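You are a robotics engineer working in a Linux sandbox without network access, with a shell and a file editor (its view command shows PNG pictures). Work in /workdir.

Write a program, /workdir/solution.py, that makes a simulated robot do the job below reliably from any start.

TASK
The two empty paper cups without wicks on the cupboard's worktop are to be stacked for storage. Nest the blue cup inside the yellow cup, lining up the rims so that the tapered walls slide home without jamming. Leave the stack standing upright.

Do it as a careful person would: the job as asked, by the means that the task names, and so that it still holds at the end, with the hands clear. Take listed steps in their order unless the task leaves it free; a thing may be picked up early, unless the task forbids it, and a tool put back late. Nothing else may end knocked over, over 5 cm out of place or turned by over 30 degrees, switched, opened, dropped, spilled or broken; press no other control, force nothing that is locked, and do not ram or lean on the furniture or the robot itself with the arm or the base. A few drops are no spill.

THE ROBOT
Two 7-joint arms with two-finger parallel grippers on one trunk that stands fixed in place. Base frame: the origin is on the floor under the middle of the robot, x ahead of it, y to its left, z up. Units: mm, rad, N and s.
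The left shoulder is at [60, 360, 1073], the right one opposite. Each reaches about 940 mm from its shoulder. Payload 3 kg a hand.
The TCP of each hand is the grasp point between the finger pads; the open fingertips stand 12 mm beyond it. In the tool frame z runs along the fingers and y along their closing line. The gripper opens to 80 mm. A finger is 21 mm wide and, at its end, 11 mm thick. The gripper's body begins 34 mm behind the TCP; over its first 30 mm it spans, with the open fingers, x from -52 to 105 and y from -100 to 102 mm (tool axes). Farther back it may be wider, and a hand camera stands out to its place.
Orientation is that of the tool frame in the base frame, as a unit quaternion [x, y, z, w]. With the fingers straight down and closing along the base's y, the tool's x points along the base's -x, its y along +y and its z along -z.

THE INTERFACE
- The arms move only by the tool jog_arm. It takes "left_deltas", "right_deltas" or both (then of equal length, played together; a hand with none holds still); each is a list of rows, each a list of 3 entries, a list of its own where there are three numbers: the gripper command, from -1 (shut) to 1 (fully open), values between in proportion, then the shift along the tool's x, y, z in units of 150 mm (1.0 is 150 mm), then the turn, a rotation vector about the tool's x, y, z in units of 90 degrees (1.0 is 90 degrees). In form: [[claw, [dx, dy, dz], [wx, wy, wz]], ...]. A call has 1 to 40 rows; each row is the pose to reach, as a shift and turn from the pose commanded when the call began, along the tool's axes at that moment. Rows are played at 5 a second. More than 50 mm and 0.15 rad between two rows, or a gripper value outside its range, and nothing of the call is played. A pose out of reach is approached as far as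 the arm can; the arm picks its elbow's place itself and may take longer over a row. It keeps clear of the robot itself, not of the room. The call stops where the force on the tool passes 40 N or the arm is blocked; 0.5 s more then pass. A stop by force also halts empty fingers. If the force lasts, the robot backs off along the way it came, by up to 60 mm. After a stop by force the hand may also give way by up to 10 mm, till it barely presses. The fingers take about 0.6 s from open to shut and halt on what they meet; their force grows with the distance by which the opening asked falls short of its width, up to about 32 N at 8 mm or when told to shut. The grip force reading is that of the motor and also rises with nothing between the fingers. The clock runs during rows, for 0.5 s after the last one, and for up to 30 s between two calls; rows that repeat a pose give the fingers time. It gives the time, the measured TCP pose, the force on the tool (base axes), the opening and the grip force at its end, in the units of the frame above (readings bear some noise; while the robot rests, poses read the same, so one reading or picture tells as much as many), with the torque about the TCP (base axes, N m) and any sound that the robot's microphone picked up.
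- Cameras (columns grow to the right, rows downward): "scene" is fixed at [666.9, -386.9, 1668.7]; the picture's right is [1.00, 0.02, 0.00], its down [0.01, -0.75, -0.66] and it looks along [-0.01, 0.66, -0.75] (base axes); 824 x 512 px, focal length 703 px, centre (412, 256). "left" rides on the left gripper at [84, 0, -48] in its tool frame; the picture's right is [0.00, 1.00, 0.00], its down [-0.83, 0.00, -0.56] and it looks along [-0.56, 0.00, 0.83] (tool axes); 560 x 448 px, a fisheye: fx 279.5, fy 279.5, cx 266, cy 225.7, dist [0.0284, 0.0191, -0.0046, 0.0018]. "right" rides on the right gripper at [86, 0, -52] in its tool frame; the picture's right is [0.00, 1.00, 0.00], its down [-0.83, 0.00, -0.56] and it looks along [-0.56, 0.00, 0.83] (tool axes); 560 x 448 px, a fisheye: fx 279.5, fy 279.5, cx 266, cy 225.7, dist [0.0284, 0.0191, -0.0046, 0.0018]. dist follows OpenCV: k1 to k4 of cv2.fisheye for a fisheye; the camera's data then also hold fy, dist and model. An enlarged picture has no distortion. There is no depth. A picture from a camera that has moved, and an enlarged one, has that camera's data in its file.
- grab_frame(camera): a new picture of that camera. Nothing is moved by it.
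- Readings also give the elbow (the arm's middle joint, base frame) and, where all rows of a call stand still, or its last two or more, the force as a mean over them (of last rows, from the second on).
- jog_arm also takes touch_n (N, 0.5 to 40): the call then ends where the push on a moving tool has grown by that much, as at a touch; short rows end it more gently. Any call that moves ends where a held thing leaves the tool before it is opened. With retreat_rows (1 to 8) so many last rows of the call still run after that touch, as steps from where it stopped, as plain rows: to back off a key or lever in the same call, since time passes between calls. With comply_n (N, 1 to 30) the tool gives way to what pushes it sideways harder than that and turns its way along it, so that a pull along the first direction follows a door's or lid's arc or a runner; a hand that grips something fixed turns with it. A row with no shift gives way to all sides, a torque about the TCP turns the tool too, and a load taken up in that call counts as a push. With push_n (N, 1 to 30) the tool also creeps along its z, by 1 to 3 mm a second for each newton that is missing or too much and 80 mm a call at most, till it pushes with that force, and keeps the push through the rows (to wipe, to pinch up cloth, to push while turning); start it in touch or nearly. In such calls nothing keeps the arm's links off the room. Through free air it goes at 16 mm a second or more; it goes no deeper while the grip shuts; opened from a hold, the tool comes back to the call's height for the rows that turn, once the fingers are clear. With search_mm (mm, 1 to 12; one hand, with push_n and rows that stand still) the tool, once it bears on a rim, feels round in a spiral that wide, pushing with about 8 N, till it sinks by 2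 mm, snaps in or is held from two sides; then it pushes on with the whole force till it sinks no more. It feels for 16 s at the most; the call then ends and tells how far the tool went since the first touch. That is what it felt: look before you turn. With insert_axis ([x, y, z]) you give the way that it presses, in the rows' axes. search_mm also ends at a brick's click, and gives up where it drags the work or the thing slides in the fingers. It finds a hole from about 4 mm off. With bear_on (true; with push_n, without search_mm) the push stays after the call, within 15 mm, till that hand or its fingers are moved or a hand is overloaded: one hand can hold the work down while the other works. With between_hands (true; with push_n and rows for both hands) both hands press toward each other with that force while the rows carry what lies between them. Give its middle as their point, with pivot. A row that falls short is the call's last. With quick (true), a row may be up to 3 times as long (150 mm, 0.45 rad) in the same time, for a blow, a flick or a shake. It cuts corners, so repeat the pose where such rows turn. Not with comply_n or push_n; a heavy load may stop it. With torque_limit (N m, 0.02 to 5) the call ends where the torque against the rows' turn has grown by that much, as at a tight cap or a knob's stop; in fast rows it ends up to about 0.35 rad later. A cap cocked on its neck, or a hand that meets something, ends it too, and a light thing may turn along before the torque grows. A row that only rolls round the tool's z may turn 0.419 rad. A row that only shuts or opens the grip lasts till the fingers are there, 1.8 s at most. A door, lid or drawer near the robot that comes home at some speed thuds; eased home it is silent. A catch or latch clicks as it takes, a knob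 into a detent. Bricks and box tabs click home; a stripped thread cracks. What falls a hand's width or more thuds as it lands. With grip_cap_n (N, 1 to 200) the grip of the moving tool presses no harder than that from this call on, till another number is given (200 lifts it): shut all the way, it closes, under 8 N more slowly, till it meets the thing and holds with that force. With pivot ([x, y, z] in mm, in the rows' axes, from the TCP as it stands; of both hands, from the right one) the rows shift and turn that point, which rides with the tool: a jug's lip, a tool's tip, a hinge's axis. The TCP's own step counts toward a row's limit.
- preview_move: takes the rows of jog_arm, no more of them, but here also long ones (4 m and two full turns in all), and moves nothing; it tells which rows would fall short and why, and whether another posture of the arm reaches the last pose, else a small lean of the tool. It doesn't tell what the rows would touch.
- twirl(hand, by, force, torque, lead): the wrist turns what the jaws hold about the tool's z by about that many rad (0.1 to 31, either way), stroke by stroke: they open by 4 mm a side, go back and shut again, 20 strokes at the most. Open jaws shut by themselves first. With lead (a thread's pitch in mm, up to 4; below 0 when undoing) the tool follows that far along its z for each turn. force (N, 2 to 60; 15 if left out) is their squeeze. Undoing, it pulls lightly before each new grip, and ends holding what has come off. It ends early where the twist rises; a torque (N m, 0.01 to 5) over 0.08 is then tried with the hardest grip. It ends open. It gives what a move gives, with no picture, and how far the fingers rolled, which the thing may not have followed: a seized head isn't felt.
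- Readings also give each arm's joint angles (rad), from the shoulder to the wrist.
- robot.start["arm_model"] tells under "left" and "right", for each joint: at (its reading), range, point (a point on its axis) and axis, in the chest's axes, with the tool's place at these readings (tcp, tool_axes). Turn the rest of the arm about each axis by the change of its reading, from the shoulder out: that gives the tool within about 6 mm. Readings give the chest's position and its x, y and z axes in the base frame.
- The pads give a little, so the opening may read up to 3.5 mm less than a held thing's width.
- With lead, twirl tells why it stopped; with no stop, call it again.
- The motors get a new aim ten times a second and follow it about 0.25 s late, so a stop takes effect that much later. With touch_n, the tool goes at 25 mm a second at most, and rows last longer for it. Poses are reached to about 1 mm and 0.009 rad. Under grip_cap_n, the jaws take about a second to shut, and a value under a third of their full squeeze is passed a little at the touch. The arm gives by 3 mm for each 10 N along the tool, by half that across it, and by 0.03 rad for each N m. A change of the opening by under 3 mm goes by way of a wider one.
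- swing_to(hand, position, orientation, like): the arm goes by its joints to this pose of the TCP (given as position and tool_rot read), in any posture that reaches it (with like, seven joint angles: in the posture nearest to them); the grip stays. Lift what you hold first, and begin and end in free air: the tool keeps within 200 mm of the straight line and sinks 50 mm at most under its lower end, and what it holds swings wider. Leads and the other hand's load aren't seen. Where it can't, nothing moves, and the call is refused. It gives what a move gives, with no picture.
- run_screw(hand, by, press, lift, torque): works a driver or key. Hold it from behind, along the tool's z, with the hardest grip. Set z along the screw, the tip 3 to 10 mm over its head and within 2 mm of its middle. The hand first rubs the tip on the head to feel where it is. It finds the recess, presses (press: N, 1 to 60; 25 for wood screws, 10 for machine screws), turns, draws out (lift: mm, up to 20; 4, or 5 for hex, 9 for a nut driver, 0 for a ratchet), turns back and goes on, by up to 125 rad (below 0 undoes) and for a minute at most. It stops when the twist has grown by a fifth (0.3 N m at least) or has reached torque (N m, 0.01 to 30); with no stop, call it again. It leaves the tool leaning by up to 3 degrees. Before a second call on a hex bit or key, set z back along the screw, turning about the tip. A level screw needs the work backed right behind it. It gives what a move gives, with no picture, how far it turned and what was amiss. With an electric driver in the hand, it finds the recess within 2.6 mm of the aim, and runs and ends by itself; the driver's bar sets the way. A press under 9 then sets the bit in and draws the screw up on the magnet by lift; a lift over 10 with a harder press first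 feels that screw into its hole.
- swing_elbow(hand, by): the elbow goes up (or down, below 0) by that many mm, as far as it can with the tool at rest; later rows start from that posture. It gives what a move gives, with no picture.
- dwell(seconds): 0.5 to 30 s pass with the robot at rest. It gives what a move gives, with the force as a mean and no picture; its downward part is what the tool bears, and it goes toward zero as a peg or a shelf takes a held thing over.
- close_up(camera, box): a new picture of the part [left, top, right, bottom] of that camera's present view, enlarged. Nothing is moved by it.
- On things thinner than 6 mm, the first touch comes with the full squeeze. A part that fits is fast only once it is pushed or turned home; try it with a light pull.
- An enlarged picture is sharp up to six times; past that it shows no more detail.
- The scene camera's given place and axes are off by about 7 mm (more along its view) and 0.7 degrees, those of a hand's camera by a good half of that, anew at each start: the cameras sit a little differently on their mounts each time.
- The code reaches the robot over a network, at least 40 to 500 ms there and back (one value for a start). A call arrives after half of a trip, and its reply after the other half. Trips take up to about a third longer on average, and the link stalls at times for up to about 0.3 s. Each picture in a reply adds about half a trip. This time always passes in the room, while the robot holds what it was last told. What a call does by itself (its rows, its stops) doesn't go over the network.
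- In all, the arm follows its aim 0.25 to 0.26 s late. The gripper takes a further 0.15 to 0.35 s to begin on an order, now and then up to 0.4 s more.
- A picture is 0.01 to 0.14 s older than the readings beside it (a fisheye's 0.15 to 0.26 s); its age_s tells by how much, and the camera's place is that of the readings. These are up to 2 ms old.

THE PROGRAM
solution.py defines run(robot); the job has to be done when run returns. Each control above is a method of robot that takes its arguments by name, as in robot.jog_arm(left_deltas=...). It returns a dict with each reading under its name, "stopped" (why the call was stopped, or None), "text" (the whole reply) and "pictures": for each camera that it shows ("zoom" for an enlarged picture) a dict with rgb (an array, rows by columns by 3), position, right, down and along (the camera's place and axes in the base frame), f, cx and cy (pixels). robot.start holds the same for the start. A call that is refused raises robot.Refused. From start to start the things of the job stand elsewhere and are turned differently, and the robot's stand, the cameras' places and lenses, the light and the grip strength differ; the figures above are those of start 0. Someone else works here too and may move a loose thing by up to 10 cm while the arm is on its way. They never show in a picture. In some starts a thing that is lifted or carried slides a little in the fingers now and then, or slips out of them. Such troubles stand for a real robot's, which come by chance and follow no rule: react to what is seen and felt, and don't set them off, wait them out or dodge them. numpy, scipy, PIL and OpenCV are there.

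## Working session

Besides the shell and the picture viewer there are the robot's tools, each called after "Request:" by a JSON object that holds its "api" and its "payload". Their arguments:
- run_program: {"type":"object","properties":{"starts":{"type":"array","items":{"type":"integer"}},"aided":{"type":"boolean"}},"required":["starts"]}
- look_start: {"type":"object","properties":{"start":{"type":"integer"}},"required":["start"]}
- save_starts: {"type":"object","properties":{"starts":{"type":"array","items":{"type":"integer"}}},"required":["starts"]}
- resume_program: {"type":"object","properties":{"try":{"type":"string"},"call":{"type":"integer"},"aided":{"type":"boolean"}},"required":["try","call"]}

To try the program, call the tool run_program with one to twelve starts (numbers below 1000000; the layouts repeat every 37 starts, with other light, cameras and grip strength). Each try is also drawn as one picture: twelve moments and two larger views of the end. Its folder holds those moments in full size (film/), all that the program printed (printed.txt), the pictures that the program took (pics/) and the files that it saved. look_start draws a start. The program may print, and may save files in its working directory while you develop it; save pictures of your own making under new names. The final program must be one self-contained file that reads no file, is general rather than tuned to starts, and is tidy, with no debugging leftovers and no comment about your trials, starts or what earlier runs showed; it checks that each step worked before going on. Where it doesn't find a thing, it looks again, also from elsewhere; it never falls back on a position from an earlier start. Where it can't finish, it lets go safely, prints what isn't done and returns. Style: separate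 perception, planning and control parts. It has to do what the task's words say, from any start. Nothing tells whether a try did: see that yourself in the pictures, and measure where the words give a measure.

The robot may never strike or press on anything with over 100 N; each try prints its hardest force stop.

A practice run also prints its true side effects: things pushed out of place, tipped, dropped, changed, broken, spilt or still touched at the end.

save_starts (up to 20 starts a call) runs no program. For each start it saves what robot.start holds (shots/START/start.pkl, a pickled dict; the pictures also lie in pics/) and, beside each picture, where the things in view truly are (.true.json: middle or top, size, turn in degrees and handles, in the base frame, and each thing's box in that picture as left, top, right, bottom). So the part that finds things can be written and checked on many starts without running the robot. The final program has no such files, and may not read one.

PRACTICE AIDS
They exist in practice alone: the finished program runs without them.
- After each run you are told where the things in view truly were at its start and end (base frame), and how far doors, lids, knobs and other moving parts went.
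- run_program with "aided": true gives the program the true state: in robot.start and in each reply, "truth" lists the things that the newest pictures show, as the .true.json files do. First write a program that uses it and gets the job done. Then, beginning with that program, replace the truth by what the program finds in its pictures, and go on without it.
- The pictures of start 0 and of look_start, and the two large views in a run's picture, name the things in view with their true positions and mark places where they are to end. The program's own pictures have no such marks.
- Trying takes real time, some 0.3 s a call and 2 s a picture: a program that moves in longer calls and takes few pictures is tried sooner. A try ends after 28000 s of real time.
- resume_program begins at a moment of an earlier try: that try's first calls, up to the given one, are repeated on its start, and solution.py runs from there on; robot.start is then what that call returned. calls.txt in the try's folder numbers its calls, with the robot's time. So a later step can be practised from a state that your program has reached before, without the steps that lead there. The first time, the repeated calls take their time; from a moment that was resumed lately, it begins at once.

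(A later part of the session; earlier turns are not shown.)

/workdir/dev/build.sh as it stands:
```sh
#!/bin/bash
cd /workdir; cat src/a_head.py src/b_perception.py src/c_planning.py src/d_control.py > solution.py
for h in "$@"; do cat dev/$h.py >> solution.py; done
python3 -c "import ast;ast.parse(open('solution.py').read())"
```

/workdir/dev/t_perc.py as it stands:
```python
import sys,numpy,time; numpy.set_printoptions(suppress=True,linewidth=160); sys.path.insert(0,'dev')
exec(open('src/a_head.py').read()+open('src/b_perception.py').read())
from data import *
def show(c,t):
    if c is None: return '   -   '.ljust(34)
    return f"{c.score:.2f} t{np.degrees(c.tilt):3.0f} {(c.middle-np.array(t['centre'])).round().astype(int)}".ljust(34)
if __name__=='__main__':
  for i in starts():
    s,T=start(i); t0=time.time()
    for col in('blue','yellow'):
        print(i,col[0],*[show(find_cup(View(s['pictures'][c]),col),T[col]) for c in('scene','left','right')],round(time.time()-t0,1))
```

```bash
cd /workdir; cat src/c_planning.py
```

```text
# ------------------------------------------------------------------------------- planning

SHOULDERS = {"left": np.array([60.0, 360.0, 1073.0]), "right": np.array([60.0, -360.0, 1073.0])}
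EASY_STRETCH, FULL_STRETCH = 660.0, 714.0   # from the shoulder to the wrist
PINCH_RADIUS = 32.0    # from the cup's axis to the middle of the pinched wall
PINCH_DEPTH = 6.0      # from the rim down to the TCP
STANDOFF = 34.0        # from the pinch out along the cup's axis, where the fingertips are clear
CARRY_RISE = CUP_HEIGHT + 25.0       # of a carried cup's foot over the worktop
CLEAR_RISE = 2 * CUP_HEIGHT + 45.0   # of an empty hand that clears one cup perched on the other
FINGERTIP_EDGE = np.array([10.5, 0.0, 12.0])   # the lowest part of leaning fingers, in the tool frame
LEANS = np.radians(range(5, 56, 5))
BEST_LEAN = np.radians(15)   # gives the hand camera a good view of the coloured wall


@dataclass
class Pose:
    """A pose of the tool; the columns of axes are its x, y and z."""
    position: np.ndarray
    axes: np.ndarray

    def shifted(self, shift):
        return Pose(self.position + shift, self.axes)

    def swung(self, centre, angle):
        """The pose turned about the vertical through a point."""
        turn = turned(angle * UP)
        return Pose(centre + turn @ (self.position - centre), turn @ self.axes)

    def to_base(self, cup):
        return Cup(self.position + self.axes @ cup.foot, self.axes @ cup.axis, cup.score)

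    def to_tool(self, cup):
        return Cup((cup.foot - self.position) @ self.axes, cup.axis @ self.axes, cup.score)


def tool_pose(position, heading, lean):
    """The fingers point down, leaning toward a heading, with the camera behind them."""
    across = np.cross(UP, compass(heading))
    along = compass(heading) * np.sin(lean) - UP * np.cos(lean)
    return Pose(np.array(position, float), np.column_stack([np.cross(across, along), across, along]))


def heading_to(side, point):
    x, y, _ = point - SHOULDERS[side]
    return np.arctan2(y, x)


def park_pose(side):
    return tool_pose([360, np.sign(SHOULDERS[side][1]) * 400, 1260], 0.0, 0.0)


def search_poses(side):
    """Places from which a hand camera overlooks the worktop, low enough to pass under a shelf."""
    sign = np.sign(SHOULDERS[side][1])
    return [tool_pose([x, sign * y, 1130], 0.0, 0.0) for x, y in ((400, 120), (600, 120), (560, 400), (380, 450))]


def poses_around(side, point):
    """Places as high as a point from which a hand camera sees what lies under it, from several sides."""
    headings = heading_to(side, point) + np.array([0.0, 0.6, -0.6])
    return [tool_pose(point - 130 * compass(heading), heading, BEST_LEAN) for heading in headings]


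def pinch_hold(lean, wall):
    """A cup in the tool frame, pinched by its left (1) or right (-1) wall with leaning fingers."""
    up_wall, off_wall = np.array([-np.sin(lean), 0, -np.cos(lean)]), np.array([0.0, wall, 0.0])
    axis, outward = unit(up_wall - TAPER * off_wall), unit(off_wall + TAPER * up_wall)
    return Cup(-PINCH_RADIUS * outward - (CUP_HEIGHT - PINCH_DEPTH) * axis, axis)


def pose_holding(hold, cup, ahead):
    """The tool pose at which a hold coincides with a cup, the camera being behind it."""
    def frame(axis, forward):
        across = unit(np.cross(axis, forward))
        return np.column_stack([np.cross(across, axis), across, axis])

    axes = frame(cup.axis, ahead) @ frame(hold.axis, np.cross([0, 1, 0], hold.axis)).T
    return Pose(cup.foot - axes @ hold.foot, axes)


def drawn_back(pose, up, back=0.0):
    """A pose farther from the work, from which the hand camera still has it in view."""
    ahead = unit(np.cross(pose.axes[:, 1], UP))
    slope = np.clip(pose.axes[:, 2] @ ahead / -pose.axes[2, 2], 0, 1.2)
    return pose.shifted(up * UP - (back + up * slope) * ahead)


def sighting_poses(over, start):
    """Poses from which to look past a held cup at a place: on the way to it, over it, beside it."""
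    way = level(start.position - over.position)
    short = way * min(1.0, 110 / (np.linalg.norm(way) + 1e-6))
    across = 100 * unit(level(over.axes[:, 1]))
    return [over.shifted(shift) for shift in (short, 0.0, across, -across)]


def stretch(side, pose):
    """The least distance from the shoulder to the wrist at a pose."""
    offset = pose.position - SHOULDERS[side]
    along = offset @ pose.axes[:, 2]
    return np.hypot(along - 207, np.linalg.norm(offset - along * pose.axes[:, 2]) - 88)


def box_points(*spans):
    grids = [np.linspace(low, high, int((high - low) / 10) + 2) for low, high in spans]
    return np.array(list(product(*grids)))


# Points that fill the half-open hand, in the tool frame: fingers, knuckles, body and camera.
HAND = np.vstack([box_points((-11, 11), (-33, 33), (-12, 12)),
                  box_points((-11, 11), (-48, 48), (-34, -14)),
                  box_points((-28, 28), (-102, 102), (-50, -34)),
                  box_points((-52, 68), (-22, 22), (-60, -40)),
                  box_points((68, 112), (-22, 22), (-80, -38))])


def clearance(pose, cup, worktop):
    """The gap between the hand at a pose and a cup or the worktop."""
    points = pose.position + HAND @ pose.axes.T
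    along = (points - cup.middle) @ cup.axis
    off_axis = np.linalg.norm(points - cup.middle - np.outer(along, cup.axis), axis=1)
    gaps = np.hypot(np.maximum(off_axis - BEAD_RADIUS, 0), np.maximum(abs(along) - CUP_HEIGHT / 2, 0))
    return min(gaps.min(), points[:, 2].min() - worktop + 4)


def crowding(pose, cup, worktop):
    """The cost of coming close to a cup or the worktop with the hand."""
    gap = clearance(pose, cup, worktop)
    return np.inf if gap < 4 else max(0, 25 - gap) ** 2 / 8


def strain(side, poses):
    """The cost of stretching the arm to some poses."""
    most = max(stretch(side, pose) for pose in poses)
    return np.inf if most > FULL_STRETCH else max(0, most - EASY_STRETCH) ** 2 / 60


def lean_cost(lean):
    return 30 * abs(lean - BEST_LEAN)


@dataclass
class Plan:
    """A way to take a cup and bring it upright to a goal."""
    side: str
    hold: Cup            # the cup in the tool frame
    ahead: np.ndarray    # the way the hand faces as it takes the cup
    cost: float

    def grasp(self, cup):
        return pose_holding(self.hold, cup, self.ahead)

    def lookout(self, cup):
        return self.standoff(cup).shifted(110 * UP) if cup.lying else drawn_back(self.grasp(cup), 70, 10)

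    def standoff(self, cup):
        return self.grasp(cup).shifted(STANDOFF * cup.axis)

    def lifted(self, cup, goal):
        """High enough to carry the cup over another one, or to turn it upright there."""
        grasp = self.grasp(cup)
        height = self.delivery(goal, CARRY_RISE + 40 * cup.lying).position[2]
        return grasp.shifted(max(height - grasp.position[2], 45) * UP)

    def delivery(self, foot, rise=0.0):
        return pose_holding(self.hold, Cup(foot + rise * UP, UP), compass(heading_to(self.side, foot)))

    def path(self, cup, goal):
        return [self.lookout(cup), self.standoff(cup), self.grasp(cup), self.lifted(cup, goal),
                self.delivery(goal, CARRY_RISE), self.delivery(goal)]


def pinch_plans(cup, goal, other):
    """The ways to take a cup and stand it at a goal, clear of the other cup."""
    plans = []
    worktop = min(cup.foot[2], goal[2])
    for side, lean, wall in product(SHOULDERS, LEANS, (1, -1)):
        straight = -UP if cup.lying else compass(heading_to(side, cup.foot))
        for swing in np.radians(range(-90, 91, 15)):
            plan = Plan(side, pinch_hold(lean, wall), turned(swing * cup.axis) @ straight,
                        lean_cost(lean) + 6 * abs(swing))
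            plan.cost += strain(side, plan.path(cup, goal))
            if plan.cost < np.inf:
                plan.cost += crowding(plan.grasp(cup), other, worktop)
            if plan.cost < np.inf:
                plans.append(plan)
    return plans


def press_poses(side, rim):
    """The poses at which the fingertips rest on both sides of a rim, the best first."""
    options = []
    for lean in LEANS:
        pose = tool_pose(rim, heading_to(side, rim), lean)
        pose = pose.shifted(-pose.axes @ FINGERTIP_EDGE)
        options.append((lean_cost(lean) + strain(side, [pose]), pose))
    return [pose for cost, pose in sorted(options, key=lambda option: option[0]) if cost < np.inf]


def free_spot(place, other):
    """A place to stand a cup, moved away from the other cup if that is too close."""
    away = level(place - other.middle) + 1e-6
    return place + unit(away) * max(0, 95 - np.linalg.norm(away))
```

```bash
cd /workdir; cat src/d_control.py
```

```text
# -------------------------------------------------------------------------------- control

WIDE, ON_RIM, ASTRIDE, LOOSE, SHUT = 80.0, 61.0, 44.0, 26.0, 0.0   # openings of the gripper
PINCH_FORCE = 8.0
GUARD_FORCE = 4.0
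HOME_FORCE = 25.0
HOME_TWIST = np.radians([0, 0, 0, 0, 5, 10, 15, 10, 5, 0, -5, -10, -15, -10, -5, 0, 0])
PATIENCE = 15          # the job is given up once the setbacks weigh this much


class Setback(Exception):
    """A step did not work out; the job goes on from what is seen then."""
    weight = 1


class DeadEnd(Setback):
    """A setback that a further try is unlikely to overcome."""
    weight = 5


class Arm:
    """One arm with its gripper and hand camera."""

    def __init__(self, robot, side):
        self.robot, self.side = robot, side
        self.reading = robot.start
        self.opening = WIDE
        self.pad_shots = []
        self.camera_shift = np.zeros(3)
        self.start_view = self._view(robot.start["pictures"][side])

    def _read(self, name):
        return self.reading[f"{self.side}_{name}"]

    @property
    def pose(self):
        return Pose(np.array(self._read("position"), float), Rotation.from_quat(self._read("tool_rot")).as_matrix())

    @property
    def holding(self):
        return self.opening == SHUT and 2 < self._read("gripper_width") < 16 and self._read("gripper_force") > 2

    def _view(self, picture):
        if self._read("gripper_width") > WIDE - 1 and len(self.pad_shots) < 2:
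            self.pad_shots.append((picture, self.pose.position, self.pose.axes))
            self.camera_shift = mount_shift(self.pad_shots)
        return View(picture, self.camera_shift)

    def look(self):
        self.reading = self.robot.dwell(seconds=0.5)
        return self._view(self.robot.grab_frame(camera=self.side)["pictures"][self.side])

    def _offset(self, goal):
        """The shift and turn from the present pose to a goal, along the tool's axes."""
        pose = self.pose
        return (goal.position - pose.position) @ pose.axes, Rotation.from_matrix(pose.axes.T @ goal.axes).as_rotvec()

    def _rows(self, offsets):
        return {f"{self.side}_deltas": [[self.opening / 40 - 1, (shift / 150).tolist(), (turn / (np.pi / 2)).tolist()]
                                        for shift, turn in offsets]}

    def _play(self, offsets, **options):
        held = self.holding
        try:
            self.reading = self.robot.jog_arm(**self._rows(offsets), **options)
        except self.robot.Refused as refusal:
            raise DeadEnd(f"a move was refused ({refusal})") from refusal
        if held and not self.holding:
            raise Setback("the cup slipped out of the fingers")
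        return not self.reading["stopped"]

    def can_follow(self, poses):
        with suppress(self.robot.Refused):
            reply = self.robot.preview_move(**self._rows([self._offset(pose) for pose in poses]))
            return "every row is in reach" in reply["text"]
        return False

    def is_at(self, goal, tolerance=6.0):
        shift, turn = self._offset(goal)
        return np.linalg.norm(shift) < tolerance and np.linalg.norm(turn) < 0.05

    def move(self, goal, step=25.0, **options):
        """Go straight toward a pose, by at most a step per row; tell whether nothing stopped the move."""
        shift, turn = self._offset(goal)
        count = int(np.clip(np.ceil(max(np.linalg.norm(shift) / step, np.linalg.norm(turn) / 0.12)), 1, 40))
        return self._play([(shift * share, turn * share) for share in np.arange(1, count + 1) / count], **options)

    def go(self, goal, step=25.0):
        """Move to a pose and make sure of getting there."""
        for _ in range(2):
            self.move(goal, step)
            if self.is_at(goal):
                return
        raise Setback(f"the {self.side} arm did not get to its pose")

    def travel(self, goal):
        """Go a long way at the height of its lower end, so as to stay under the wall shelf."""
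        rise = goal.position[2] - self.pose.position[2]
        if rise < -80:
            self.go(self.pose.shifted((rise + 50) * UP), step=45)
        elif rise > 80:
            self.go(goal.shifted((50 - rise) * UP), step=45)
        self.go(goal, step=45)

    def rise_to(self, height):
        if height > self.pose.position[2]:
            self.move(self.pose.shifted((height - self.pose.position[2]) * UP))

    def park(self):
        if not self.is_at(park_pose(self.side)):
            self.travel(park_pose(self.side))

    def feel(self, goal, step):
        """Move slowly toward a pose; tell whether something was met on the way and did not yield."""
        for _ in range(3):
            before = self.pose
            if self.move(goal, step, touch_n=GUARD_FORCE):
                return False
            if np.linalg.norm(self.pose.position - before.position) < 2.5:
                break
        return True

    def press(self, centre):
        """Press straight down while turning to and fro about a point."""
        pose = self.pose
        self._play([self._offset(pose.swung(centre, angle)) for angle in HOME_TWIST],
                   push_n=HOME_FORCE, insert_axis=(-UP @ pose.axes).tolist())

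    def grip(self, opening):
        self.opening = opening
        for _ in range(3):
            self.move(self.pose, grip_cap_n=PINCH_FORCE)
            self.reading = self.robot.dwell(seconds=0.5)
            if self.holding or abs(self._read("gripper_width") - opening) < 2:
                return


class Job:
    """Keeps track of the two cups and works toward the stack, step by step."""

    def __init__(self, robot):
        self.robot = robot
        self.arms = {side: Arm(robot, side) for side in SHOULDERS}
        self.arm = None                  # the arm at work
        self.cups = {}                   # each cup as last seen at rest
        self.stood = {}                  # where each cup last stood by itself
        self.doubted = set(OTHER_CUP)    # the cups that have to be looked for
        self.worktop = None              # its height, once a cup has been seen on it from close by
        self.shunned = []                # grasps at which the hand met something
        self.plan = None
        self.taken = None                # the colour of the cup that was last taken

    # Looking

    def remember(self, colour, cup):
        self.cups[colour] = cup
        self.doubted.discard(colour)

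    def note(self, view, colour):
        """Find a cup in a view and remember its place."""
        cup = find_cup(view, colour, self.cups.get(colour), self.worktop)
        if cup is not None:
            self.remember(colour, cup)
            if self.worktop is None or cup.foot[2] < self.worktop + 15:
                self.stood[colour] = cup.foot
        return cup

    def note_stack(self, view):
        """Find the blue cup in the yellow one and remember the places of both."""
        yellow = self.note(view, "yellow")
        blue = find_inner_cup(view, "blue", yellow) if yellow is not None else None
        if blue is not None:
            self.remember("blue", blue)
        return blue

    def scene_view(self):
        return View(self.robot.grab_frame(camera="scene")["pictures"]["scene"])

    def first_look(self):
        views = [arm.start_view for arm in self.arms.values()] + [View(self.robot.start["pictures"]["scene"])]
        for colour, view in product(OTHER_CUP, views):
            cup = find_cup(view, colour)
            if cup is not None and (colour in self.doubted or cup.score > self.cups[colour].score + 0.1):
                self.remember(colour, cup)
                self.stood[colour] = cup.foot

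    def views_from(self, poses):
        for pose in poses:
            if self.arm.can_follow([pose]):
                self.arm.travel(pose)
                yield self.arm.look()

    def search_views(self):
        """Views of the worktop: from about where the hand is, from the scene camera, from all over."""
        if self.arm is not None:
            yield self.arm.look()
            yield from self.views_from(poses_around(self.arm.side, self.arm.pose.position))
        for arm in self.arms.values():
            arm.park()
        yield self.scene_view()
        for side in SHOULDERS:
            self.employ(side)
            yield from self.views_from(search_poses(side))

    def search(self, colour):
        for view in self.search_views():
            if self.note(view, colour) or self.note_stack(view):
                return
        raise DeadEnd(f"the {colour} cup was not found")

    def watch(self, view, colour, tolerance):
        """Make sure that a cup is still about where it was seen; tell how far off it is."""
        before, cup = self.cups[colour], self.note(view, colour)
        if cup is None:
            self.doubted.add(colour)
        if cup is None or cup.distance_to(before) > tolerance:
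            raise Setback(f"the {colour} cup is not where it was seen")
        return cup.distance_to(before)

    # Taking a cup

    def employ(self, side):
        """Put one arm to work and the other out of its way."""
        if self.arm is not self.arms[side]:
            self.arms["left" if side == "right" else "right"].park()
            self.arm = self.arms[side]

    def choose(self, colour, goal):
        """The cheapest plan for bringing a cup to a goal that an arm can carry out."""
        cup = self.cups[colour]

        def cost(plan):
            grasp = plan.grasp(cup)
            shunned = any(np.linalg.norm(grasp.position - pose.position) < 25 for pose in self.shunned)
            other_arm = self.arm is not None and plan.side != self.arm.side
            return plan.cost + 40 * shunned + 15 * other_arm

        for plan in sorted(pinch_plans(cup, goal, self.cups[OTHER_CUP[colour]]), key=cost)[:80]:
            self.employ(plan.side)
            if self.arm.can_follow(plan.path(cup, goal)):
                return plan
        raise DeadEnd(f"no grasp of the {colour} cup is within reach")

    def approach(self, colour):
        """Bring the fingers to just outside the cup's opening, following what the camera sees."""
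        other = OTHER_CUP[colour]
        self.arm.travel(self.plan.lookout(self.cups[colour]))
        view = self.arm.look()
        self.watch(view, colour, 30)
        if self.worktop is None:
            self.worktop = self.cups[colour].foot[2]
        self.note(view, other)
        if crowding(self.plan.grasp(self.cups[colour]), self.cups[other], self.worktop) == np.inf:
            raise Setback(f"the {other} cup is in the way")
        self.arm.opening = ASTRIDE
        for _ in range(3):
            self.arm.go(self.plan.standoff(self.cups[colour]), step=20)
            if self.watch(self.arm.look(), colour, 15) < 4:
                return

    def straddle(self, colour):
        """Put one finger into the cup and one beside it."""
        for _ in range(2):
            grasp = self.plan.grasp(self.cups[colour])
            if self.arm.feel(grasp, 5):
                self.shunned.append(grasp)
                raise Setback(f"the hand met something on its way to the {colour} cup")
            self.watch(self.arm.look(), colour, 6)
            if self.arm.is_at(self.plan.grasp(self.cups[colour]), 1.5):
                return

    def take(self, colour, goal):
        """Pinch and lift a cup that is to go to a goal."""
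        self.plan = self.choose(colour, goal)
        self.approach(colour)
        self.straddle(colour)
        self.taken = colour
        self.doubted.add(colour)
        self.arm.grip(SHUT)
        if not self.arm.holding:
            raise Setback(f"the fingers missed the {colour} cup")
        self.arm.go(self.plan.lifted(self.cups[colour], goal), step=20)

    def check_hold(self):
        """See how the cup hangs in the fingers; return the view."""
        view = self.arm.look()
        cup = find_held_cup(view, self.taken, self.arm.pose.to_base(self.plan.hold))
        if cup is None or not self.arm.holding:
            raise Setback(f"the {self.taken} cup is not seen in the fingers")
        self.plan.hold = self.arm.pose.to_tool(cup)
        return view

    # Putting a cup down

    def let_go(self):
        self.arm.grip(LOOSE)
        self.arm.move(self.arm.pose.shifted(45 * UP), step=12)

    def own_spot(self, colour):
        return free_spot(level(self.stood[colour]) + self.worktop * UP, self.cups[OTHER_CUP[colour]])

    def put_back(self):
        """Stand the held cup where it last stood."""
        over = self.plan.delivery(self.own_spot(self.taken), CARRY_RISE)
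        self.arm.rise_to(over.position[2])
        self.arm.move(over)
        self.arm.feel(self.arm.pose.shifted(-(CARRY_RISE + 15) * UP), 3)
        self.let_go()

    def stand_up(self, colour):
        """Stand a cup that has fallen over on its foot again."""
        self.take(colour, self.own_spot(colour))
        self.arm.go(self.plan.delivery(self.own_spot(colour), CARRY_RISE))
        self.check_hold()
        self.put_back()
        self.withdraw()
        self.search(colour)
        if not self.cups[colour].upright:
            raise Setback(f"the {colour} cup did not stay upright")

    def withdraw(self):
        """Put back what is held, bring the hand clear of the cups and open it."""
        if self.arm is None:
            return
        if self.arm.holding:
            with suppress(Setback):
                self.put_back()
        pose = self.arm.pose
        if self.worktop is not None and pose.position[2] < self.worktop + CLEAR_RISE - 10:
            self.arm.move(pose.shifted(-35 * pose.axes[:, 2]), step=12)
            self.arm.rise_to(self.worktop + CLEAR_RISE)
        if self.arm.opening != WIDE:
            self.arm.grip(WIDE)

    # Nesting

    def sight_yellow(self):
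        """With the blue cup in hand, find the yellow one from near its last place."""
        over = self.plan.delivery(self.cups["yellow"].foot, CARRY_RISE)
        for pose in sighting_poses(over, self.arm.pose):
            if self.arm.can_follow([pose]):
                self.arm.go(pose)
                if self.note(self.check_hold(), "yellow"):
                    return
        self.doubted.add("yellow")
        raise Setback("the yellow cup is not where it was seen")

    def line_up(self):
        """Bring the blue cup's foot just over the yellow cup's opening."""
        def hover():
            return self.plan.delivery(self.cups["yellow"].rim, 14)

        self.sight_yellow()
        for turn in range(6):
            if not self.cups["yellow"].upright or not self.arm.can_follow([hover()]):
                raise Setback("the yellow cup's opening is out of reach")
            self.arm.go(hover(), step=20)
            if self.note(self.check_hold(), "yellow") is None and turn % 2 == 0:
                self.sight_yellow()
            elif self.arm.is_at(hover(), 4):
                return
        raise Setback("the cups could not be lined up")

    def lower_in(self):
        """Lower the blue cup into the yellow one till it rests there, and let it go."""
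        foot = self.cups["yellow"].foot
        lowest, highest = NESTED_RISE
        self.arm.go(self.plan.delivery(foot, CUP_HEIGHT + 8))
        caught = self.arm.feel(self.plan.delivery(foot, highest + 5), 5)
        if caught and self.arm.pose.to_base(self.plan.hold).foot[2] > foot[2] + CUP_HEIGHT - 20:
            raise Setback("the blue cup caught on the yellow cup's rim")
        if not self.arm.feel(self.plan.delivery(foot, lowest - 5), 1.5):
            raise Setback("the blue cup did not come to rest in the yellow one")
        self.cups["blue"] = self.arm.pose.to_base(self.plan.hold)
        self.let_go()

    def rim_pose(self):
        """A pose within reach at which the fingertips rest on the blue cup's rim."""
        for pose in press_poses(self.arm.side, self.cups["blue"].rim):
            if self.arm.can_follow([pose.shifted(30 * UP), pose]):
                return pose
        raise DeadEnd("the stack is out of reach")

    def inspect(self):
        """Draw back and see the blue cup standing in the yellow one; tell how much higher it stands."""
        self.arm.go(drawn_back(self.rim_pose(), 40, 70))
        blue = self.note_stack(self.arm.look())
        if blue is None:
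            self.doubted.update(OTHER_CUP)
            raise Setback("the blue cup is not seen in the yellow one")
        return (blue.foot - self.cups["yellow"].foot)[2]

    def push_home(self):
        """Press on both sides of the blue cup's rim, turning it to and fro, till it sinks no more."""
        blue, pose = self.cups["blue"], self.rim_pose()
        self.arm.opening = ON_RIM
        self.arm.go(pose.shifted(25 * UP))
        if self.arm.feel(pose.shifted(8 * UP), 5) or not self.arm.feel(pose.shifted(-7 * UP), 1.5):
            raise Setback("the fingertips missed the blue cup's rim")
        for _ in range(3):
            height = self.arm.pose.position[2]
            self.arm.press(blue.rim)
            if self.arm.pose.position[2] > height - 1:
                break
        self.arm.go(pose.shifted(25 * UP), step=12)

    # The whole job

    def attempt(self):
        for colour in OTHER_CUP:
            if colour in self.doubted:
                self.search(colour)
        for colour in OTHER_CUP:
            if not self.cups[colour].upright:
                self.stand_up(colour)
        if not self.cups["blue"].stands_in(self.cups["yellow"]):
            self.take("blue", self.cups["yellow"].foot)
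            self.line_up()
            self.lower_in()
        self.inspect()
        self.push_home()
        if self.inspect() > max(NESTED_RISE):
            raise DeadEnd("the blue cup did not slide home")

    def do(self):
        """Work till the stack stands; return the setback that ended the work, if any."""
        self.first_look()
        patience = PATIENCE
        while True:
            try:
                self.attempt()
                return None
            except Setback as setback:
                print(f"Setback: {setback}.")
                with suppress(Setback):
                    self.withdraw()
                patience -= setback.weight
                if patience <= 0:
                    return setback


def run(robot):
    setback = Job(robot).do()
    if setback is None:
        print("Done: the blue cup is nested in the yellow one, and the stack stands upright.")
    else:
        print(f"Not done: the blue cup is not nested home in the yellow one, since {setback}.")
```

```bash
cd /workdir; cat dev/hooks.py; cat dev/drop.py; cat dev/summ.py; dev/build.sh hooks drop; time python3 dev/t_perc.py 2>&1 | tail -15
```

```text
# ---- development hooks
import pickle as _pk, builtins as _b
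def _log(*a): _b.print(*a,file=open('log.txt','a'))
class _Rec:
    def __init__(s,r): s._r=r; s.start=r.start; s.Refused=r.Refused; s.n=0; s.last=r.start
    def __getattr__(s,name):
        f=getattr(s._r,name)
        def g(**kw):
            import inspect
            rep=f(**kw); st=[x.function for x in inspect.stack()[1:9] if x.function not in('g','run','do','<module>','_play','move','attempt','_ch')][::-1]
            if name=='grab_frame':
                s.n+=1; _pk.dump({'pictures':rep['pictures'],'truth':rep.get('truth'),'side':kw['camera'],'arm':{k:v for k,v in s.last.items() if k not in('pictures','truth','text')}},open(f'v{s.n:02d}_{st[-2] if len(st)>1 else st[0]}.pkl','wb'))
                _log('  pic',s.n,[(t['centre'],t['tilt'],t['yaw']) for t in rep.get('truth') or [] if t['name']=='paper cup'])
            elif name=='preview_move':
                if 'every row is in reach' not in rep['text']: _log('  preview',rep['text'][:200])
            else:
                s.last=rep
                if name=='jog_arm':
                    sd='left' if 'left_deltas' in kw else 'right'
                    _log(rep['time'],'>'.join(st),sd[0],rep[sd+'_position'],'F',rep[sd+'_force'],'w',rep[sd+'_gripper_width'],rep[sd+'_gripper_force'],(rep['stopped'] or '')[:90],rep.get('sound',''))
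            return rep
        return g
def _wrap(name):
    f=globals()[name]
    def g(view,colour,*a):
        c=f(view,colour,*a); _log('   ',name,colour,None if c is None else (c.middle.round(1).tolist(),round(float(np.degrees(c.tilt)),1),round(float(c.score),2))); return c
    globals()[name]=g
for _n in('find_cup','find_held_cup','find_inner_cup'): _wrap(_n)
_choose=Job.choose
def _ch(s,colour,goal):
    p=_choose(s,colour,goal); _log('PLAN',p.side,'lean',round(float(np.degrees(np.arctan2(-p.hold.axis[0],-p.hold.axis[2])))),'wall',-np.sign(p.hold.foot[1]),'ahead',p.ahead.round(2),'cost',round(p.cost,1)); return p
Job.choose=_ch
def print(*a): _log('**',*a); _b.print(*a)
_run=run
def run(robot): _run(_Rec(robot))

_att=Job.attempt
_OFF={629:4,725:12,652:20,631:28,668:38,665:50,709:16,730:24,433:32,410:44}
def _att2(s):
    if not hasattr(s,'_t'):
        y=[t['top'] for t in s.robot.start['truth'] if t['name']=='spare cup'][0]
        y=np.array([y[0],y[1],910.]); b=s.cups['blue'].foot
        s.take('blue',s.cups['yellow'].foot); s._t=1
        a=s.arm; a.go(s.plan.delivery(y+unit(level(b-y))*_OFF[int(y[0])],CARRY_RISE-5))
        a.grip(16.5)
        s.robot.dwell(seconds=2)
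        r=s.robot.grab_frame(camera=a.side); print(_OFF[int(y[0])],[(t['centre'],t['tilt']) for t in r['truth'] if t['name']=='paper cup'])
        raise Setback('dropped on purpose')
    _att(s)
Job.attempt=_att2
import sys,glob,re
for d in sorted(glob.glob(f'runs/{sys.argv[1]}_*')):
    L=open(d+'/log.txt').read().splitlines()
    print(d[5:],'|',[l[5:].split(' ahead')[0] for l in L if l.startswith('PLAN')],'presses',sum('>press ' in l for l in L),'prev',sum(l.startswith('  preview') for l in L),
      'held',[re.findall(r'\], (.*)\)',l) for l in L if 'find_held' in l],'inner',[re.findall(r', ([0-9.]*)\], .*, (.*)\)',l) for l in L if 'find_inner' in l])
12 y 0.90 t  0 [ 6 13 10]                  -                               0.83 t  0 [-4 -4  1]               1.2
13 b 0.89 t  0 [  0 -13  -7]            0.75 t  0 [ 5 -3 -1]               0.85 t  0 [-6  1 -1]               0.6
13 y 0.92 t  0 [  1 -12   0]            0.92 t  0 [ 3 -2  3]               0.82 t  0 [-8 -3  9]               1.3
14 b 0.91 t  0 [ 5 -2  1]               0.88 t  0 [  5  -2 -10]               -                               0.8
14 y 0.91 t  0 [ 4 -5  6]               0.89 t  0 [-4  1 -3]               0.90 t  0 [-4  7  2]               1.6
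15 b 0.84 t  0 [-1 -1  1]               0.75 t  0 [-1  0 -4]               0.83 t  0 [-1  8  1]               0.5
15 y 0.90 t  0 [-1 -1  1]               0.89 t  0 [-2  0 -2]               0.90 t  0 [-3  4  6]               1.2
16 b 0.63 t  0 [ 4 10 -5]               0.92 t  0 [ 0 -6 -6]               0.85 t  0 [ 0 -1  2]               0.5
16 y 0.87 t  0 [12 13 11]                  -                               0.67 t  0 [ 1 -3  1]               1.0
17 b 0.80 t  0 [-1  6 -3]               0.80 t  0 [ 1 -1 -3]               0.90 t  0 [-4  8  0]               0.6
17 y 0.89 t  0 [2 9 3]                  0.88 t  0 [-4  0  1]               0.85 t  0 [-8  1  7]               1.2
18 b 0.86 t  0 [  2 -15   8]            0.89 t  0 [ 1 -4 -2]               0.87 t  0 [-2  5  0]               0.5
18 y 0.85 t  0 [  1 -19  15]            0.88 t  0 [-3 -1  2]               0.88 t  0 [-6  1  4]               1.8
19 b 0.64 t  0 [-2 -4 -6]               0.83 t  0 [  9  -4 -10]            0.82 t  0 [  8   1 -12]            0.4
19 y 0.87 t  0 [-1 -4 -2]               0.89 t  0 [ 0  1 -2]               0.86 t  0 [-2 -3  0]               1.7
real	0m28.310s
user	0m27.997s
sys	0m0.756s
```

Request:
{"api": "run_program", "payload": {"starts": [82,83,87], "aided": true}}

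```text
start 82: the program ran to its end; ended at 202 s after 119 calls; force stops 0; side effects: none; picture: runs/028_start82/film.png
truly, at the start (base frame, mm): paper cup middle [789.0, 60.0, 950.0], turned -16.0 degrees; spare cup top [725.0, -158.0, 915.0], turned -83.0 degrees; index card middle [752.0, 230.0, 911.0], turned -91.0 degrees; paper cup middle [725.0, -158.0, 950.0], turned -83.0 degrees; index card middle [752.0, 400.0, 911.0], turned -93.0 degrees; ink pad middle [850.0, 330.0, 917.0], turned -90.0 degrees
truly, at the end (base frame, mm): paper cup middle [733.0, -187.0, 982.0], turned -54.0 degrees; spare cup top [733.0, -187.0, 915.0], turned -83.0 degrees; paper cup middle [733.0, -187.0, 950.0], turned -83.0 degrees; box lid middle [1042.0, -110.0, 982.0], turned -89.0 degrees; gift box middle [1042.0, -110.0, 946.0], turned -89.0 degrees
truly, parts that move: dial turns from 0 (shut) to 355 (open) degrees: 0 at the start, 0 to 0 on the way, 0 at the end
Setback: the blue cup is not where it was seen.
Setback: the blue cup is not where it was seen.
12 [([725.0, -153.0, 1030.0], 10), ([725.0, -158.0, 950.0], 0)]
Setback: dropped on purpose.
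Done: the blue cup is nested in the yellow one, and the stack stands upright.

start 83: the program ran to its end; ended at 248 s after 126 calls; force stops 0; side effects: none; picture: runs/028_start83/film.png
truly, at the start (base frame, mm): paper cup middle [756.0, 298.0, 950.0], turned 52.0 degrees; spare cup top [652.0, -12.0, 915.0], turned -3.0 degrees; paper cup middle [652.0, -12.0, 950.0], turned -3.0 degrees; index card middle [660.0, 279.0, 911.0], turned -91.0 degrees; index card middle [660.0, 449.0, 911.0], turned -92.0 degrees; seedless watermelon candle middle [690.0, 580.0, 947.0], turned -180.0 degrees
truly, at the end (base frame, mm): paper cup middle [652.0, -12.0, 982.0], turned 4.0 degrees; spare cup top [652.0, -12.0, 915.0], turned -6.0 degrees; paper cup middle [652.0, -12.0, 950.0], turned -6.0 degrees; index card middle [660.0, 279.0, 911.0], turned -91.0 degrees; box lid middle [950.0, -61.0, 982.0], turned -89.0 degrees; box lid middle [950.0, 139.0, 982.0], turned -86.0 degrees; ink pad middle [850.0, 280.0, 917.0], turned -90.0 degrees; gift box middle [950.0, -61.0, 946.0], turned -89.0 degrees; gift box middle [950.0, 139.0, 946.0], turned -86.0 degrees
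truly, parts that move: dial turns from 0 (shut) to 355 (open) degrees: 0 at the start, 0 to 0 on the way, 0 at the end
20 [([656.0, 3.0, 1031.0], 7), ([651.0, -11.0, 950.0], 0)]
Setback: dropped on purpose.
Setback: the cup slipped out of the fingers.
Done: the blue cup is nested in the yellow one, and the stack stands upright.

start 87: the program ran to its end; ended at 220 s after 117 calls; force stops 0; side effects: none; picture: runs/028_start87/film.png
truly, at the start (base frame, mm): paper cup middle [571.0, 113.0, 950.0], turned 103.0 degrees; spare cup top [665.0, -81.0, 915.0], turned -110.0 degrees; paper cup middle [665.0, -81.0, 950.0], turned -110.0 degrees; index card middle [660.0, 314.0, 911.0], turned -93.0 degrees; index card middle [660.0, 144.0, 911.0], turned -91.0 degrees; box lid middle [950.0, -196.0, 982.0], turned -89.0 degrees; ink pad middle [850.0, 330.0, 917.0], turned -90.0 degrees
truly, at the end (base frame, mm): paper cup middle [664.0, -82.0, 974.0], turned -60.0 degrees; spare cup top [664.0, -82.0, 915.0], turned -105.0 degrees; paper cup middle [664.0, -82.0, 950.0], turned -105.0 degrees; index card middle [660.0, 144.0, 911.0], turned -91.0 degrees; box lid middle [950.0, 4.0, 982.0], turned -86.0 degrees; gift box middle [950.0, 4.0, 946.0], turned -86.0 degrees; index card middle [660.0, 314.0, 911.0], turned -93.0 degrees; box lid middle [950.0, -196.0, 982.0], turned -89.0 degrees; gift box middle [950.0, -196.0, 946.0], turned -89.0 degrees
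truly, parts that move: right craft cupboard cupboard door turns from 0 (shut) to 94 (open) degrees: 0 at the start, 0 to 0 on the way, 0 at the end
Setback: the blue cup is not where it was seen.
50 [([640.0, 8.0, 942.0], 84), ([665.0, -81.0, 950.0], 0)]
Setback: dropped on purpose.
Done: the blue cup is nested in the yellow one, and the stack stands upright.
```

```bash
cd /workdir; cut -c1-210 runs/028_start82/log.txt | sed -n '30,140p'
```

```text
  pic 4 [([740.0, 19.0, 950.0], 0, -14.0), ([725.0, -158.0, 950.0], 0, -83.0)]
    find_cup blue ([740.2, 18.7, 949.8], 0.0, 0.88)
    find_cup yellow None
41.3 _att2>take>approach>go r [718.3, 42.4, 1018.7] F [0.1, -0.7, 0.1] w 64.2 0.1  
  pic 5 [([740.0, 19.0, 950.0], 0, -14.0), ([725.0, -158.0, 950.0], 0, -83.0)]
    find_cup blue ([739.8, 18.5, 949.8], 0.0, 0.92)
46.2 _att2>take>straddle>feel r [718.0, 42.5, 984.3] F [-1.1, -0.1, -0.7] w 45.5 0.0  
  pic 6 [([740.0, 19.0, 950.0], 0, -14.0), ([725.0, -158.0, 950.0], 0, -83.0)]
    find_cup blue ([739.8, 18.5, 950.1], 0.0, 0.89)
53.5 _att2>take>grip r [717.7, 42.2, 983.8] F [0.5, -0.3, -0.5] w 5.2 9.7  
56.5 _att2>take>go r [717.9, 39.6, 1091.0] F [-0.8, -0.2, 0.6] w 5.2 9.7  
58.7 _att2>go r [715.4, -116.6, 1087.9] F [0.0, 0.5, -0.1] w 5.2 9.7  
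60.0 _att2>grip r [715.1, -115.8, 1087.9] F [-0.6, 0.3, -0.7] w 16.0 0.1  
  pic 7 [([725.0, -153.0, 1030.0], 10, -38.0), ([725.0, -158.0, 950.0], 0, -83.0)]
** 12 [([725.0, -153.0, 1030.0], 10), ([725.0, -158.0, 950.0], 0)]
** Setback: dropped on purpose.
65.4 _run_code>withdraw r [705.4, -113.7, 1121.0] F [-0.2, -0.3, 0.8] w 16.0 0.1  
67.0 withdraw>grip r [705.5, -113.8, 1120.9] F [0.8, -0.3, -0.4] w 79.9 0.0  
  pic 8 [([724.0, -170.0, 1015.0], 30, -34.0), ([725.0, -158.0, 950.0], 0, -83.0)]
    find_cup blue ([724.1, -168.9, 1014.0], 30.2, 0.91)
PLAN right lean 15 wall 1.0 ahead [0.95 0.3  0.  ] cost 1.6
77.2 stand_up>take>approach>travel>go r [671.5, -172.6, 1130.3] F [-0.6, 0.0, 0.3] w 79.9 0.0  
  pic 9 [([724.0, -170.0, 1015.0], 30, -34.0), ([725.0, -158.0, 950.0], 0, -83.0)]
    find_cup blue ([724.2, -169.4, 1015.1], 30.4, 0.87)
    find_cup yellow ([724.4, -158.1, 950.0], 0.0, 0.94)
84.5 _att2>stand_up>take>approach>go r [714.6, -176.4, 1089.4] F [-0.5, 0.0, 1.0] w 61.0 0.0  
  pic 10 [([724.0, -170.0, 1015.0], 30, -34.0), ([725.0, -158.0, 950.0], 0, -83.0)]
    find_cup blue ([724.0, -169.1, 1015.1], 30.5, 0.87)
91.6 _att2>stand_up>take>straddle>feel r [712.6, -161.5, 1059.1] F [-0.5, 0.2, 0.7] w 44.0 0.0  
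  pic 11 [([724.0, -170.0, 1015.0], 30, -34.0), ([725.0, -158.0, 950.0], 0, -83.0)]
    find_cup blue ([724.0, -169.1, 1014.6], 30.5, 0.83)
97.1 _att2>stand_up>take>straddle>feel r [714.4, -160.6, 1060.4] F [1.3, 0.1, 0.2] w 44.0 0.0  
  pic 12 [([724.0, -170.0, 1015.0], 30, -34.0), ([725.0, -158.0, 950.0], 0, -83.0)]
    find_cup blue ([723.8, -169.2, 1014.8], 30.4, 0.83)
106.7 _att2>stand_up>take>grip r [715.0, -159.7, 1060.1] F [0.1, 0.4, 0.1] w 5.0 8.4  
109.2 _att2>stand_up>take>go r [714.0, -159.2, 1104.6] F [0.0, 0.1, -0.8] w 5.0 8.4  
111.7 _att2>stand_up>go r [723.9, 45.9, 1088.7] F [0.4, -0.3, 0.7] w 5.0 8.3  
  pic 13 [([739.0, 18.0, 1054.0], 1, -24.0), ([732.0, -188.0, 950.0], 0, -84.0)]
    find_held_cup blue ([739.1, 18.7, 1053.4], 0.9, 0.95)
114.2 _att2>stand_up>put_back>rise_to r [724.0, 46.2, 1091.6] F [0.4, 0.5, 0.2] w 5.0 8.1  
115.1 _att2>stand_up>put_back r [724.1, 46.0, 1091.5] F [-0.9, 0.8, -0.3] w 5.0 8.6  
123.3 _att2>stand_up>put_back>feel r [724.5, 46.0, 985.4] F [0.3, -0.2, 0.2] w 5.0 8.5 stopped in row 38 (right hand): the force on the tool changed by as much as was asked; the 
124.5 _att2>stand_up>put_back>feel r [724.4, 46.1, 985.4] F [-0.3, -0.1, -0.2] w 5.1 8.3 stopped in row 3 (right hand): the force on the tool changed by as much as was asked; the  
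125.7 _att2>stand_up>put_back>let_go>grip r [724.4, 46.1, 985.3] F [-0.8, -0.1, 0.4] w 26.5 0.1  
128.4 _att2>stand_up>put_back>let_go r [724.6, 44.7, 1030.6] F [-0.9, -0.1, 0.0] w 26.5 0.1  
129.7 _att2>stand_up>withdraw r [713.8, 44.1, 1064.3] F [-0.5, 0.2, 0.3] w 26.5 0.1  
131.0 _att2>stand_up>withdraw>rise_to r [713.2, 45.1, 1116.1] F [-0.2, -0.4, -1.1] w 26.5 0.1  
132.4 _att2>stand_up>withdraw>grip r [713.0, 45.0, 1116.7] F [0.4, 0.0, 0.8] w 80.2 0.1  
  pic 14 [([740.0, 18.0, 950.0], 0, -24.0), ([732.0, -188.0, 950.0], 0, -84.0)]
    find_cup blue ([740.0, 18.2, 949.9], 0.0, 0.78)
PLAN right lean 15 wall 1.0 ahead [ 0.72  0.7  -0.  ] cost 1.6
138.8 _att2>take>approach>travel>go r [699.4, 20.2, 1056.7] F [-0.7, 0.4, -0.5] w 80.2 0.1  
  pic 15 [([740.0, 18.0, 950.0], 0, -24.0), ([732.0, -188.0, 950.0], 0, -84.0)]
    find_cup blue ([740.2, 18.0, 949.8], 0.0, 0.86)
    find_cup yellow None
143.2 _att2>take>approach>go r [718.0, 41.4, 1015.9] F [0.6, -1.2, -0.3] w 63.9 0.1  
  pic 16 [([740.0, 18.0, 950.0], 0, -24.0), ([732.0, -188.0, 950.0], 0, -84.0)]
    find_cup blue ([739.9, 17.6, 949.9], 0.0, 0.92)
148.2 _att2>take>straddle>feel r [716.8, 40.8, 984.6] F [0.1, -0.6, -0.4] w 48.9 0.0  
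  pic 17 [([740.0, 18.0, 950.0], 0, -24.0), ([732.0, -188.0, 950.0], 0, -84.0)]
    find_cup blue ([739.8, 17.7, 950.1], 0.0, 0.84)
154.4 _att2>take>grip r [716.7, 40.9, 984.7] F [-0.6, 0.4, 2.1] w 5.1 9.7  
157.5 _att2>take>go r [715.4, 41.2, 1088.9] F [-0.3, 0.4, 0.1] w 5.2 9.4  
159.2 _att2>line_up>sight_yellow>go r [717.3, -17.7, 1091.3] F [0.4, -0.3, 0.2] w 5.2 8.9  
  pic 18 [([728.0, -48.0, 1057.0], 1, -51.0), ([732.0, -188.0, 950.0], 0, -84.0)]
    find_held_cup blue ([727.5, -48.3, 1056.3], 1.4, 0.9)
    find_cup yellow ([729.9, -187.3, 949.9], 0.0, 0.95)
163.7 _att2>line_up>go r [720.5, -158.2, 1081.4] F [-0.4, 0.4, 0.6] w 5.2 9.7  
  pic 19 [([729.0, -190.0, 1047.0], 0, -54.0), ([732.0, -188.0, 950.0], 0, -84.0)]
    find_held_cup blue ([728.7, -189.6, 1046.7], 0.2, 0.94)
    find_cup yellow ([731.7, -187.8, 950.0], 0.0, 0.9)
166.7 _att2>lower_in>go r [723.5, -155.9, 1072.0] F [-0.1, 0.1, -1.2] w 5.2 8.8  
169.3 _att2>lower_in>feel r [724.2, -155.8, 1024.4] F [0.2, -0.9, 0.0] w 5.2 9.3  
171.6 _att2>lower_in>feel r [722.8, -155.0, 1018.1] F [-0.4, 0.1, 1.4] w 5.2 9.4 stopped in row 8 (right hand): the force on the tool changed by as much as was asked; the  
173.2 _att2>lower_in>feel r [722.5, -155.2, 1018.0] F [-0.5, -0.3, 1.9] w 5.2 9.2 stopped in row 4 (right hand): the force on the tool changed by as much as was asked; the  
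174.4 _att2>lower_in>let_go>grip r [723.2, -155.7, 1017.8] F [0.5, -0.3, -0.3] w 26.1 0.2  
177.1 _att2>lower_in>let_go r [724.2, -155.4, 1063.1] F [0.3, 0.3, -0.1] w 26.1 0.1  
178.8 _att2>inspect>go r [659.3, -204.1, 1077.0] F [0.8, 0.4, 0.1] w 26.1 0.0  
  pic 20 [([732.0, -187.0, 984.0], 0, -54.0), ([732.0, -187.0, 950.0], 0, -84.0)]
    find_cup yellow ([732.5, -187.3, 950.1], 0.0, 0.95)
    find_inner_cup blue ([732.6, -187.6, 983.8], 0.0, 0.79)
182.6 _att2>push_home>go r [737.1, -186.4, 1062.7] F [-0.2, 1.3, 0.4] w 61.2 0.0  
184.1 _att2>push_home>feel r [740.9, -187.1, 1048.0] F [-0.9, 0.0, -0.3] w 61.2 0.0  
186.8 _att2>push_home>feel r [740.8, -186.0, 1038.5] F [0.5, 0.1, 1.0] w 61.2 0.0 stopped in row 10 (right hand): the force on the tool changed by as much as was asked; the 
188.1 _att2>push_home>feel r [740.7, -185.8, 1038.2] F [-0.2, 0.1, 0.7] w 61.2 0.1 stopped in row 3 (right hand): the force on the tool changed by as much as was asked; the  
192.3 _att2>push_home>press r [741.8, -185.7, 1034.9] F [-0.7, 0.0, 25.9] w 61.2 0.1  
196.4 _att2>push_home>press r [741.7, -185.9, 1035.3] F [0.8, 0.4, 24.9] w 61.2 0.6  
197.7 _att2>push_home>go r [739.3, -186.8, 1046.1] F [-0.1, 0.0, 0.0] w 61.2 0.1  
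198.8 _att2>push_home>go r [738.3, -184.0, 1064.7] F [0.1, -0.4, -0.6] w 61.2 0.1  
200.4 _att2>inspect>go r [663.2, -204.9, 1075.7] F [-0.2, 0.7, -1.8] w 61.2 0.2  
  pic 21 [([733.0, -187.0, 982.0], 0, -54.0), ([733.0, -187.0, 950.0], 0, -83.0)]
    find_cup yellow ([732.9, -186.7, 950.0], 0.0, 0.94)
    find_inner_cup blue ([733.2, -186.9, 981.2], 0.0, 0.78)
** Done: the blue cup is nested in the yellow one, and the stack stands upright.
```

```bash
cd /workdir; dev/build.sh hooks; tail -5 solution.py
```

```text
    p=_choose(s,colour,goal); _log('PLAN',p.side,'lean',round(float(np.degrees(np.arctan2(-p.hold.axis[0],-p.hold.axis[2])))),'wall',-np.sign(p.hold.foot[1]),'ahead',p.ahead.round(2),'cost',round(p.cost,1)); return p
Job.choose=_ch
def print(*a): _log('**',*a); _b.print(*a)
_run=run
def run(robot): _run(_Rec(robot))
```

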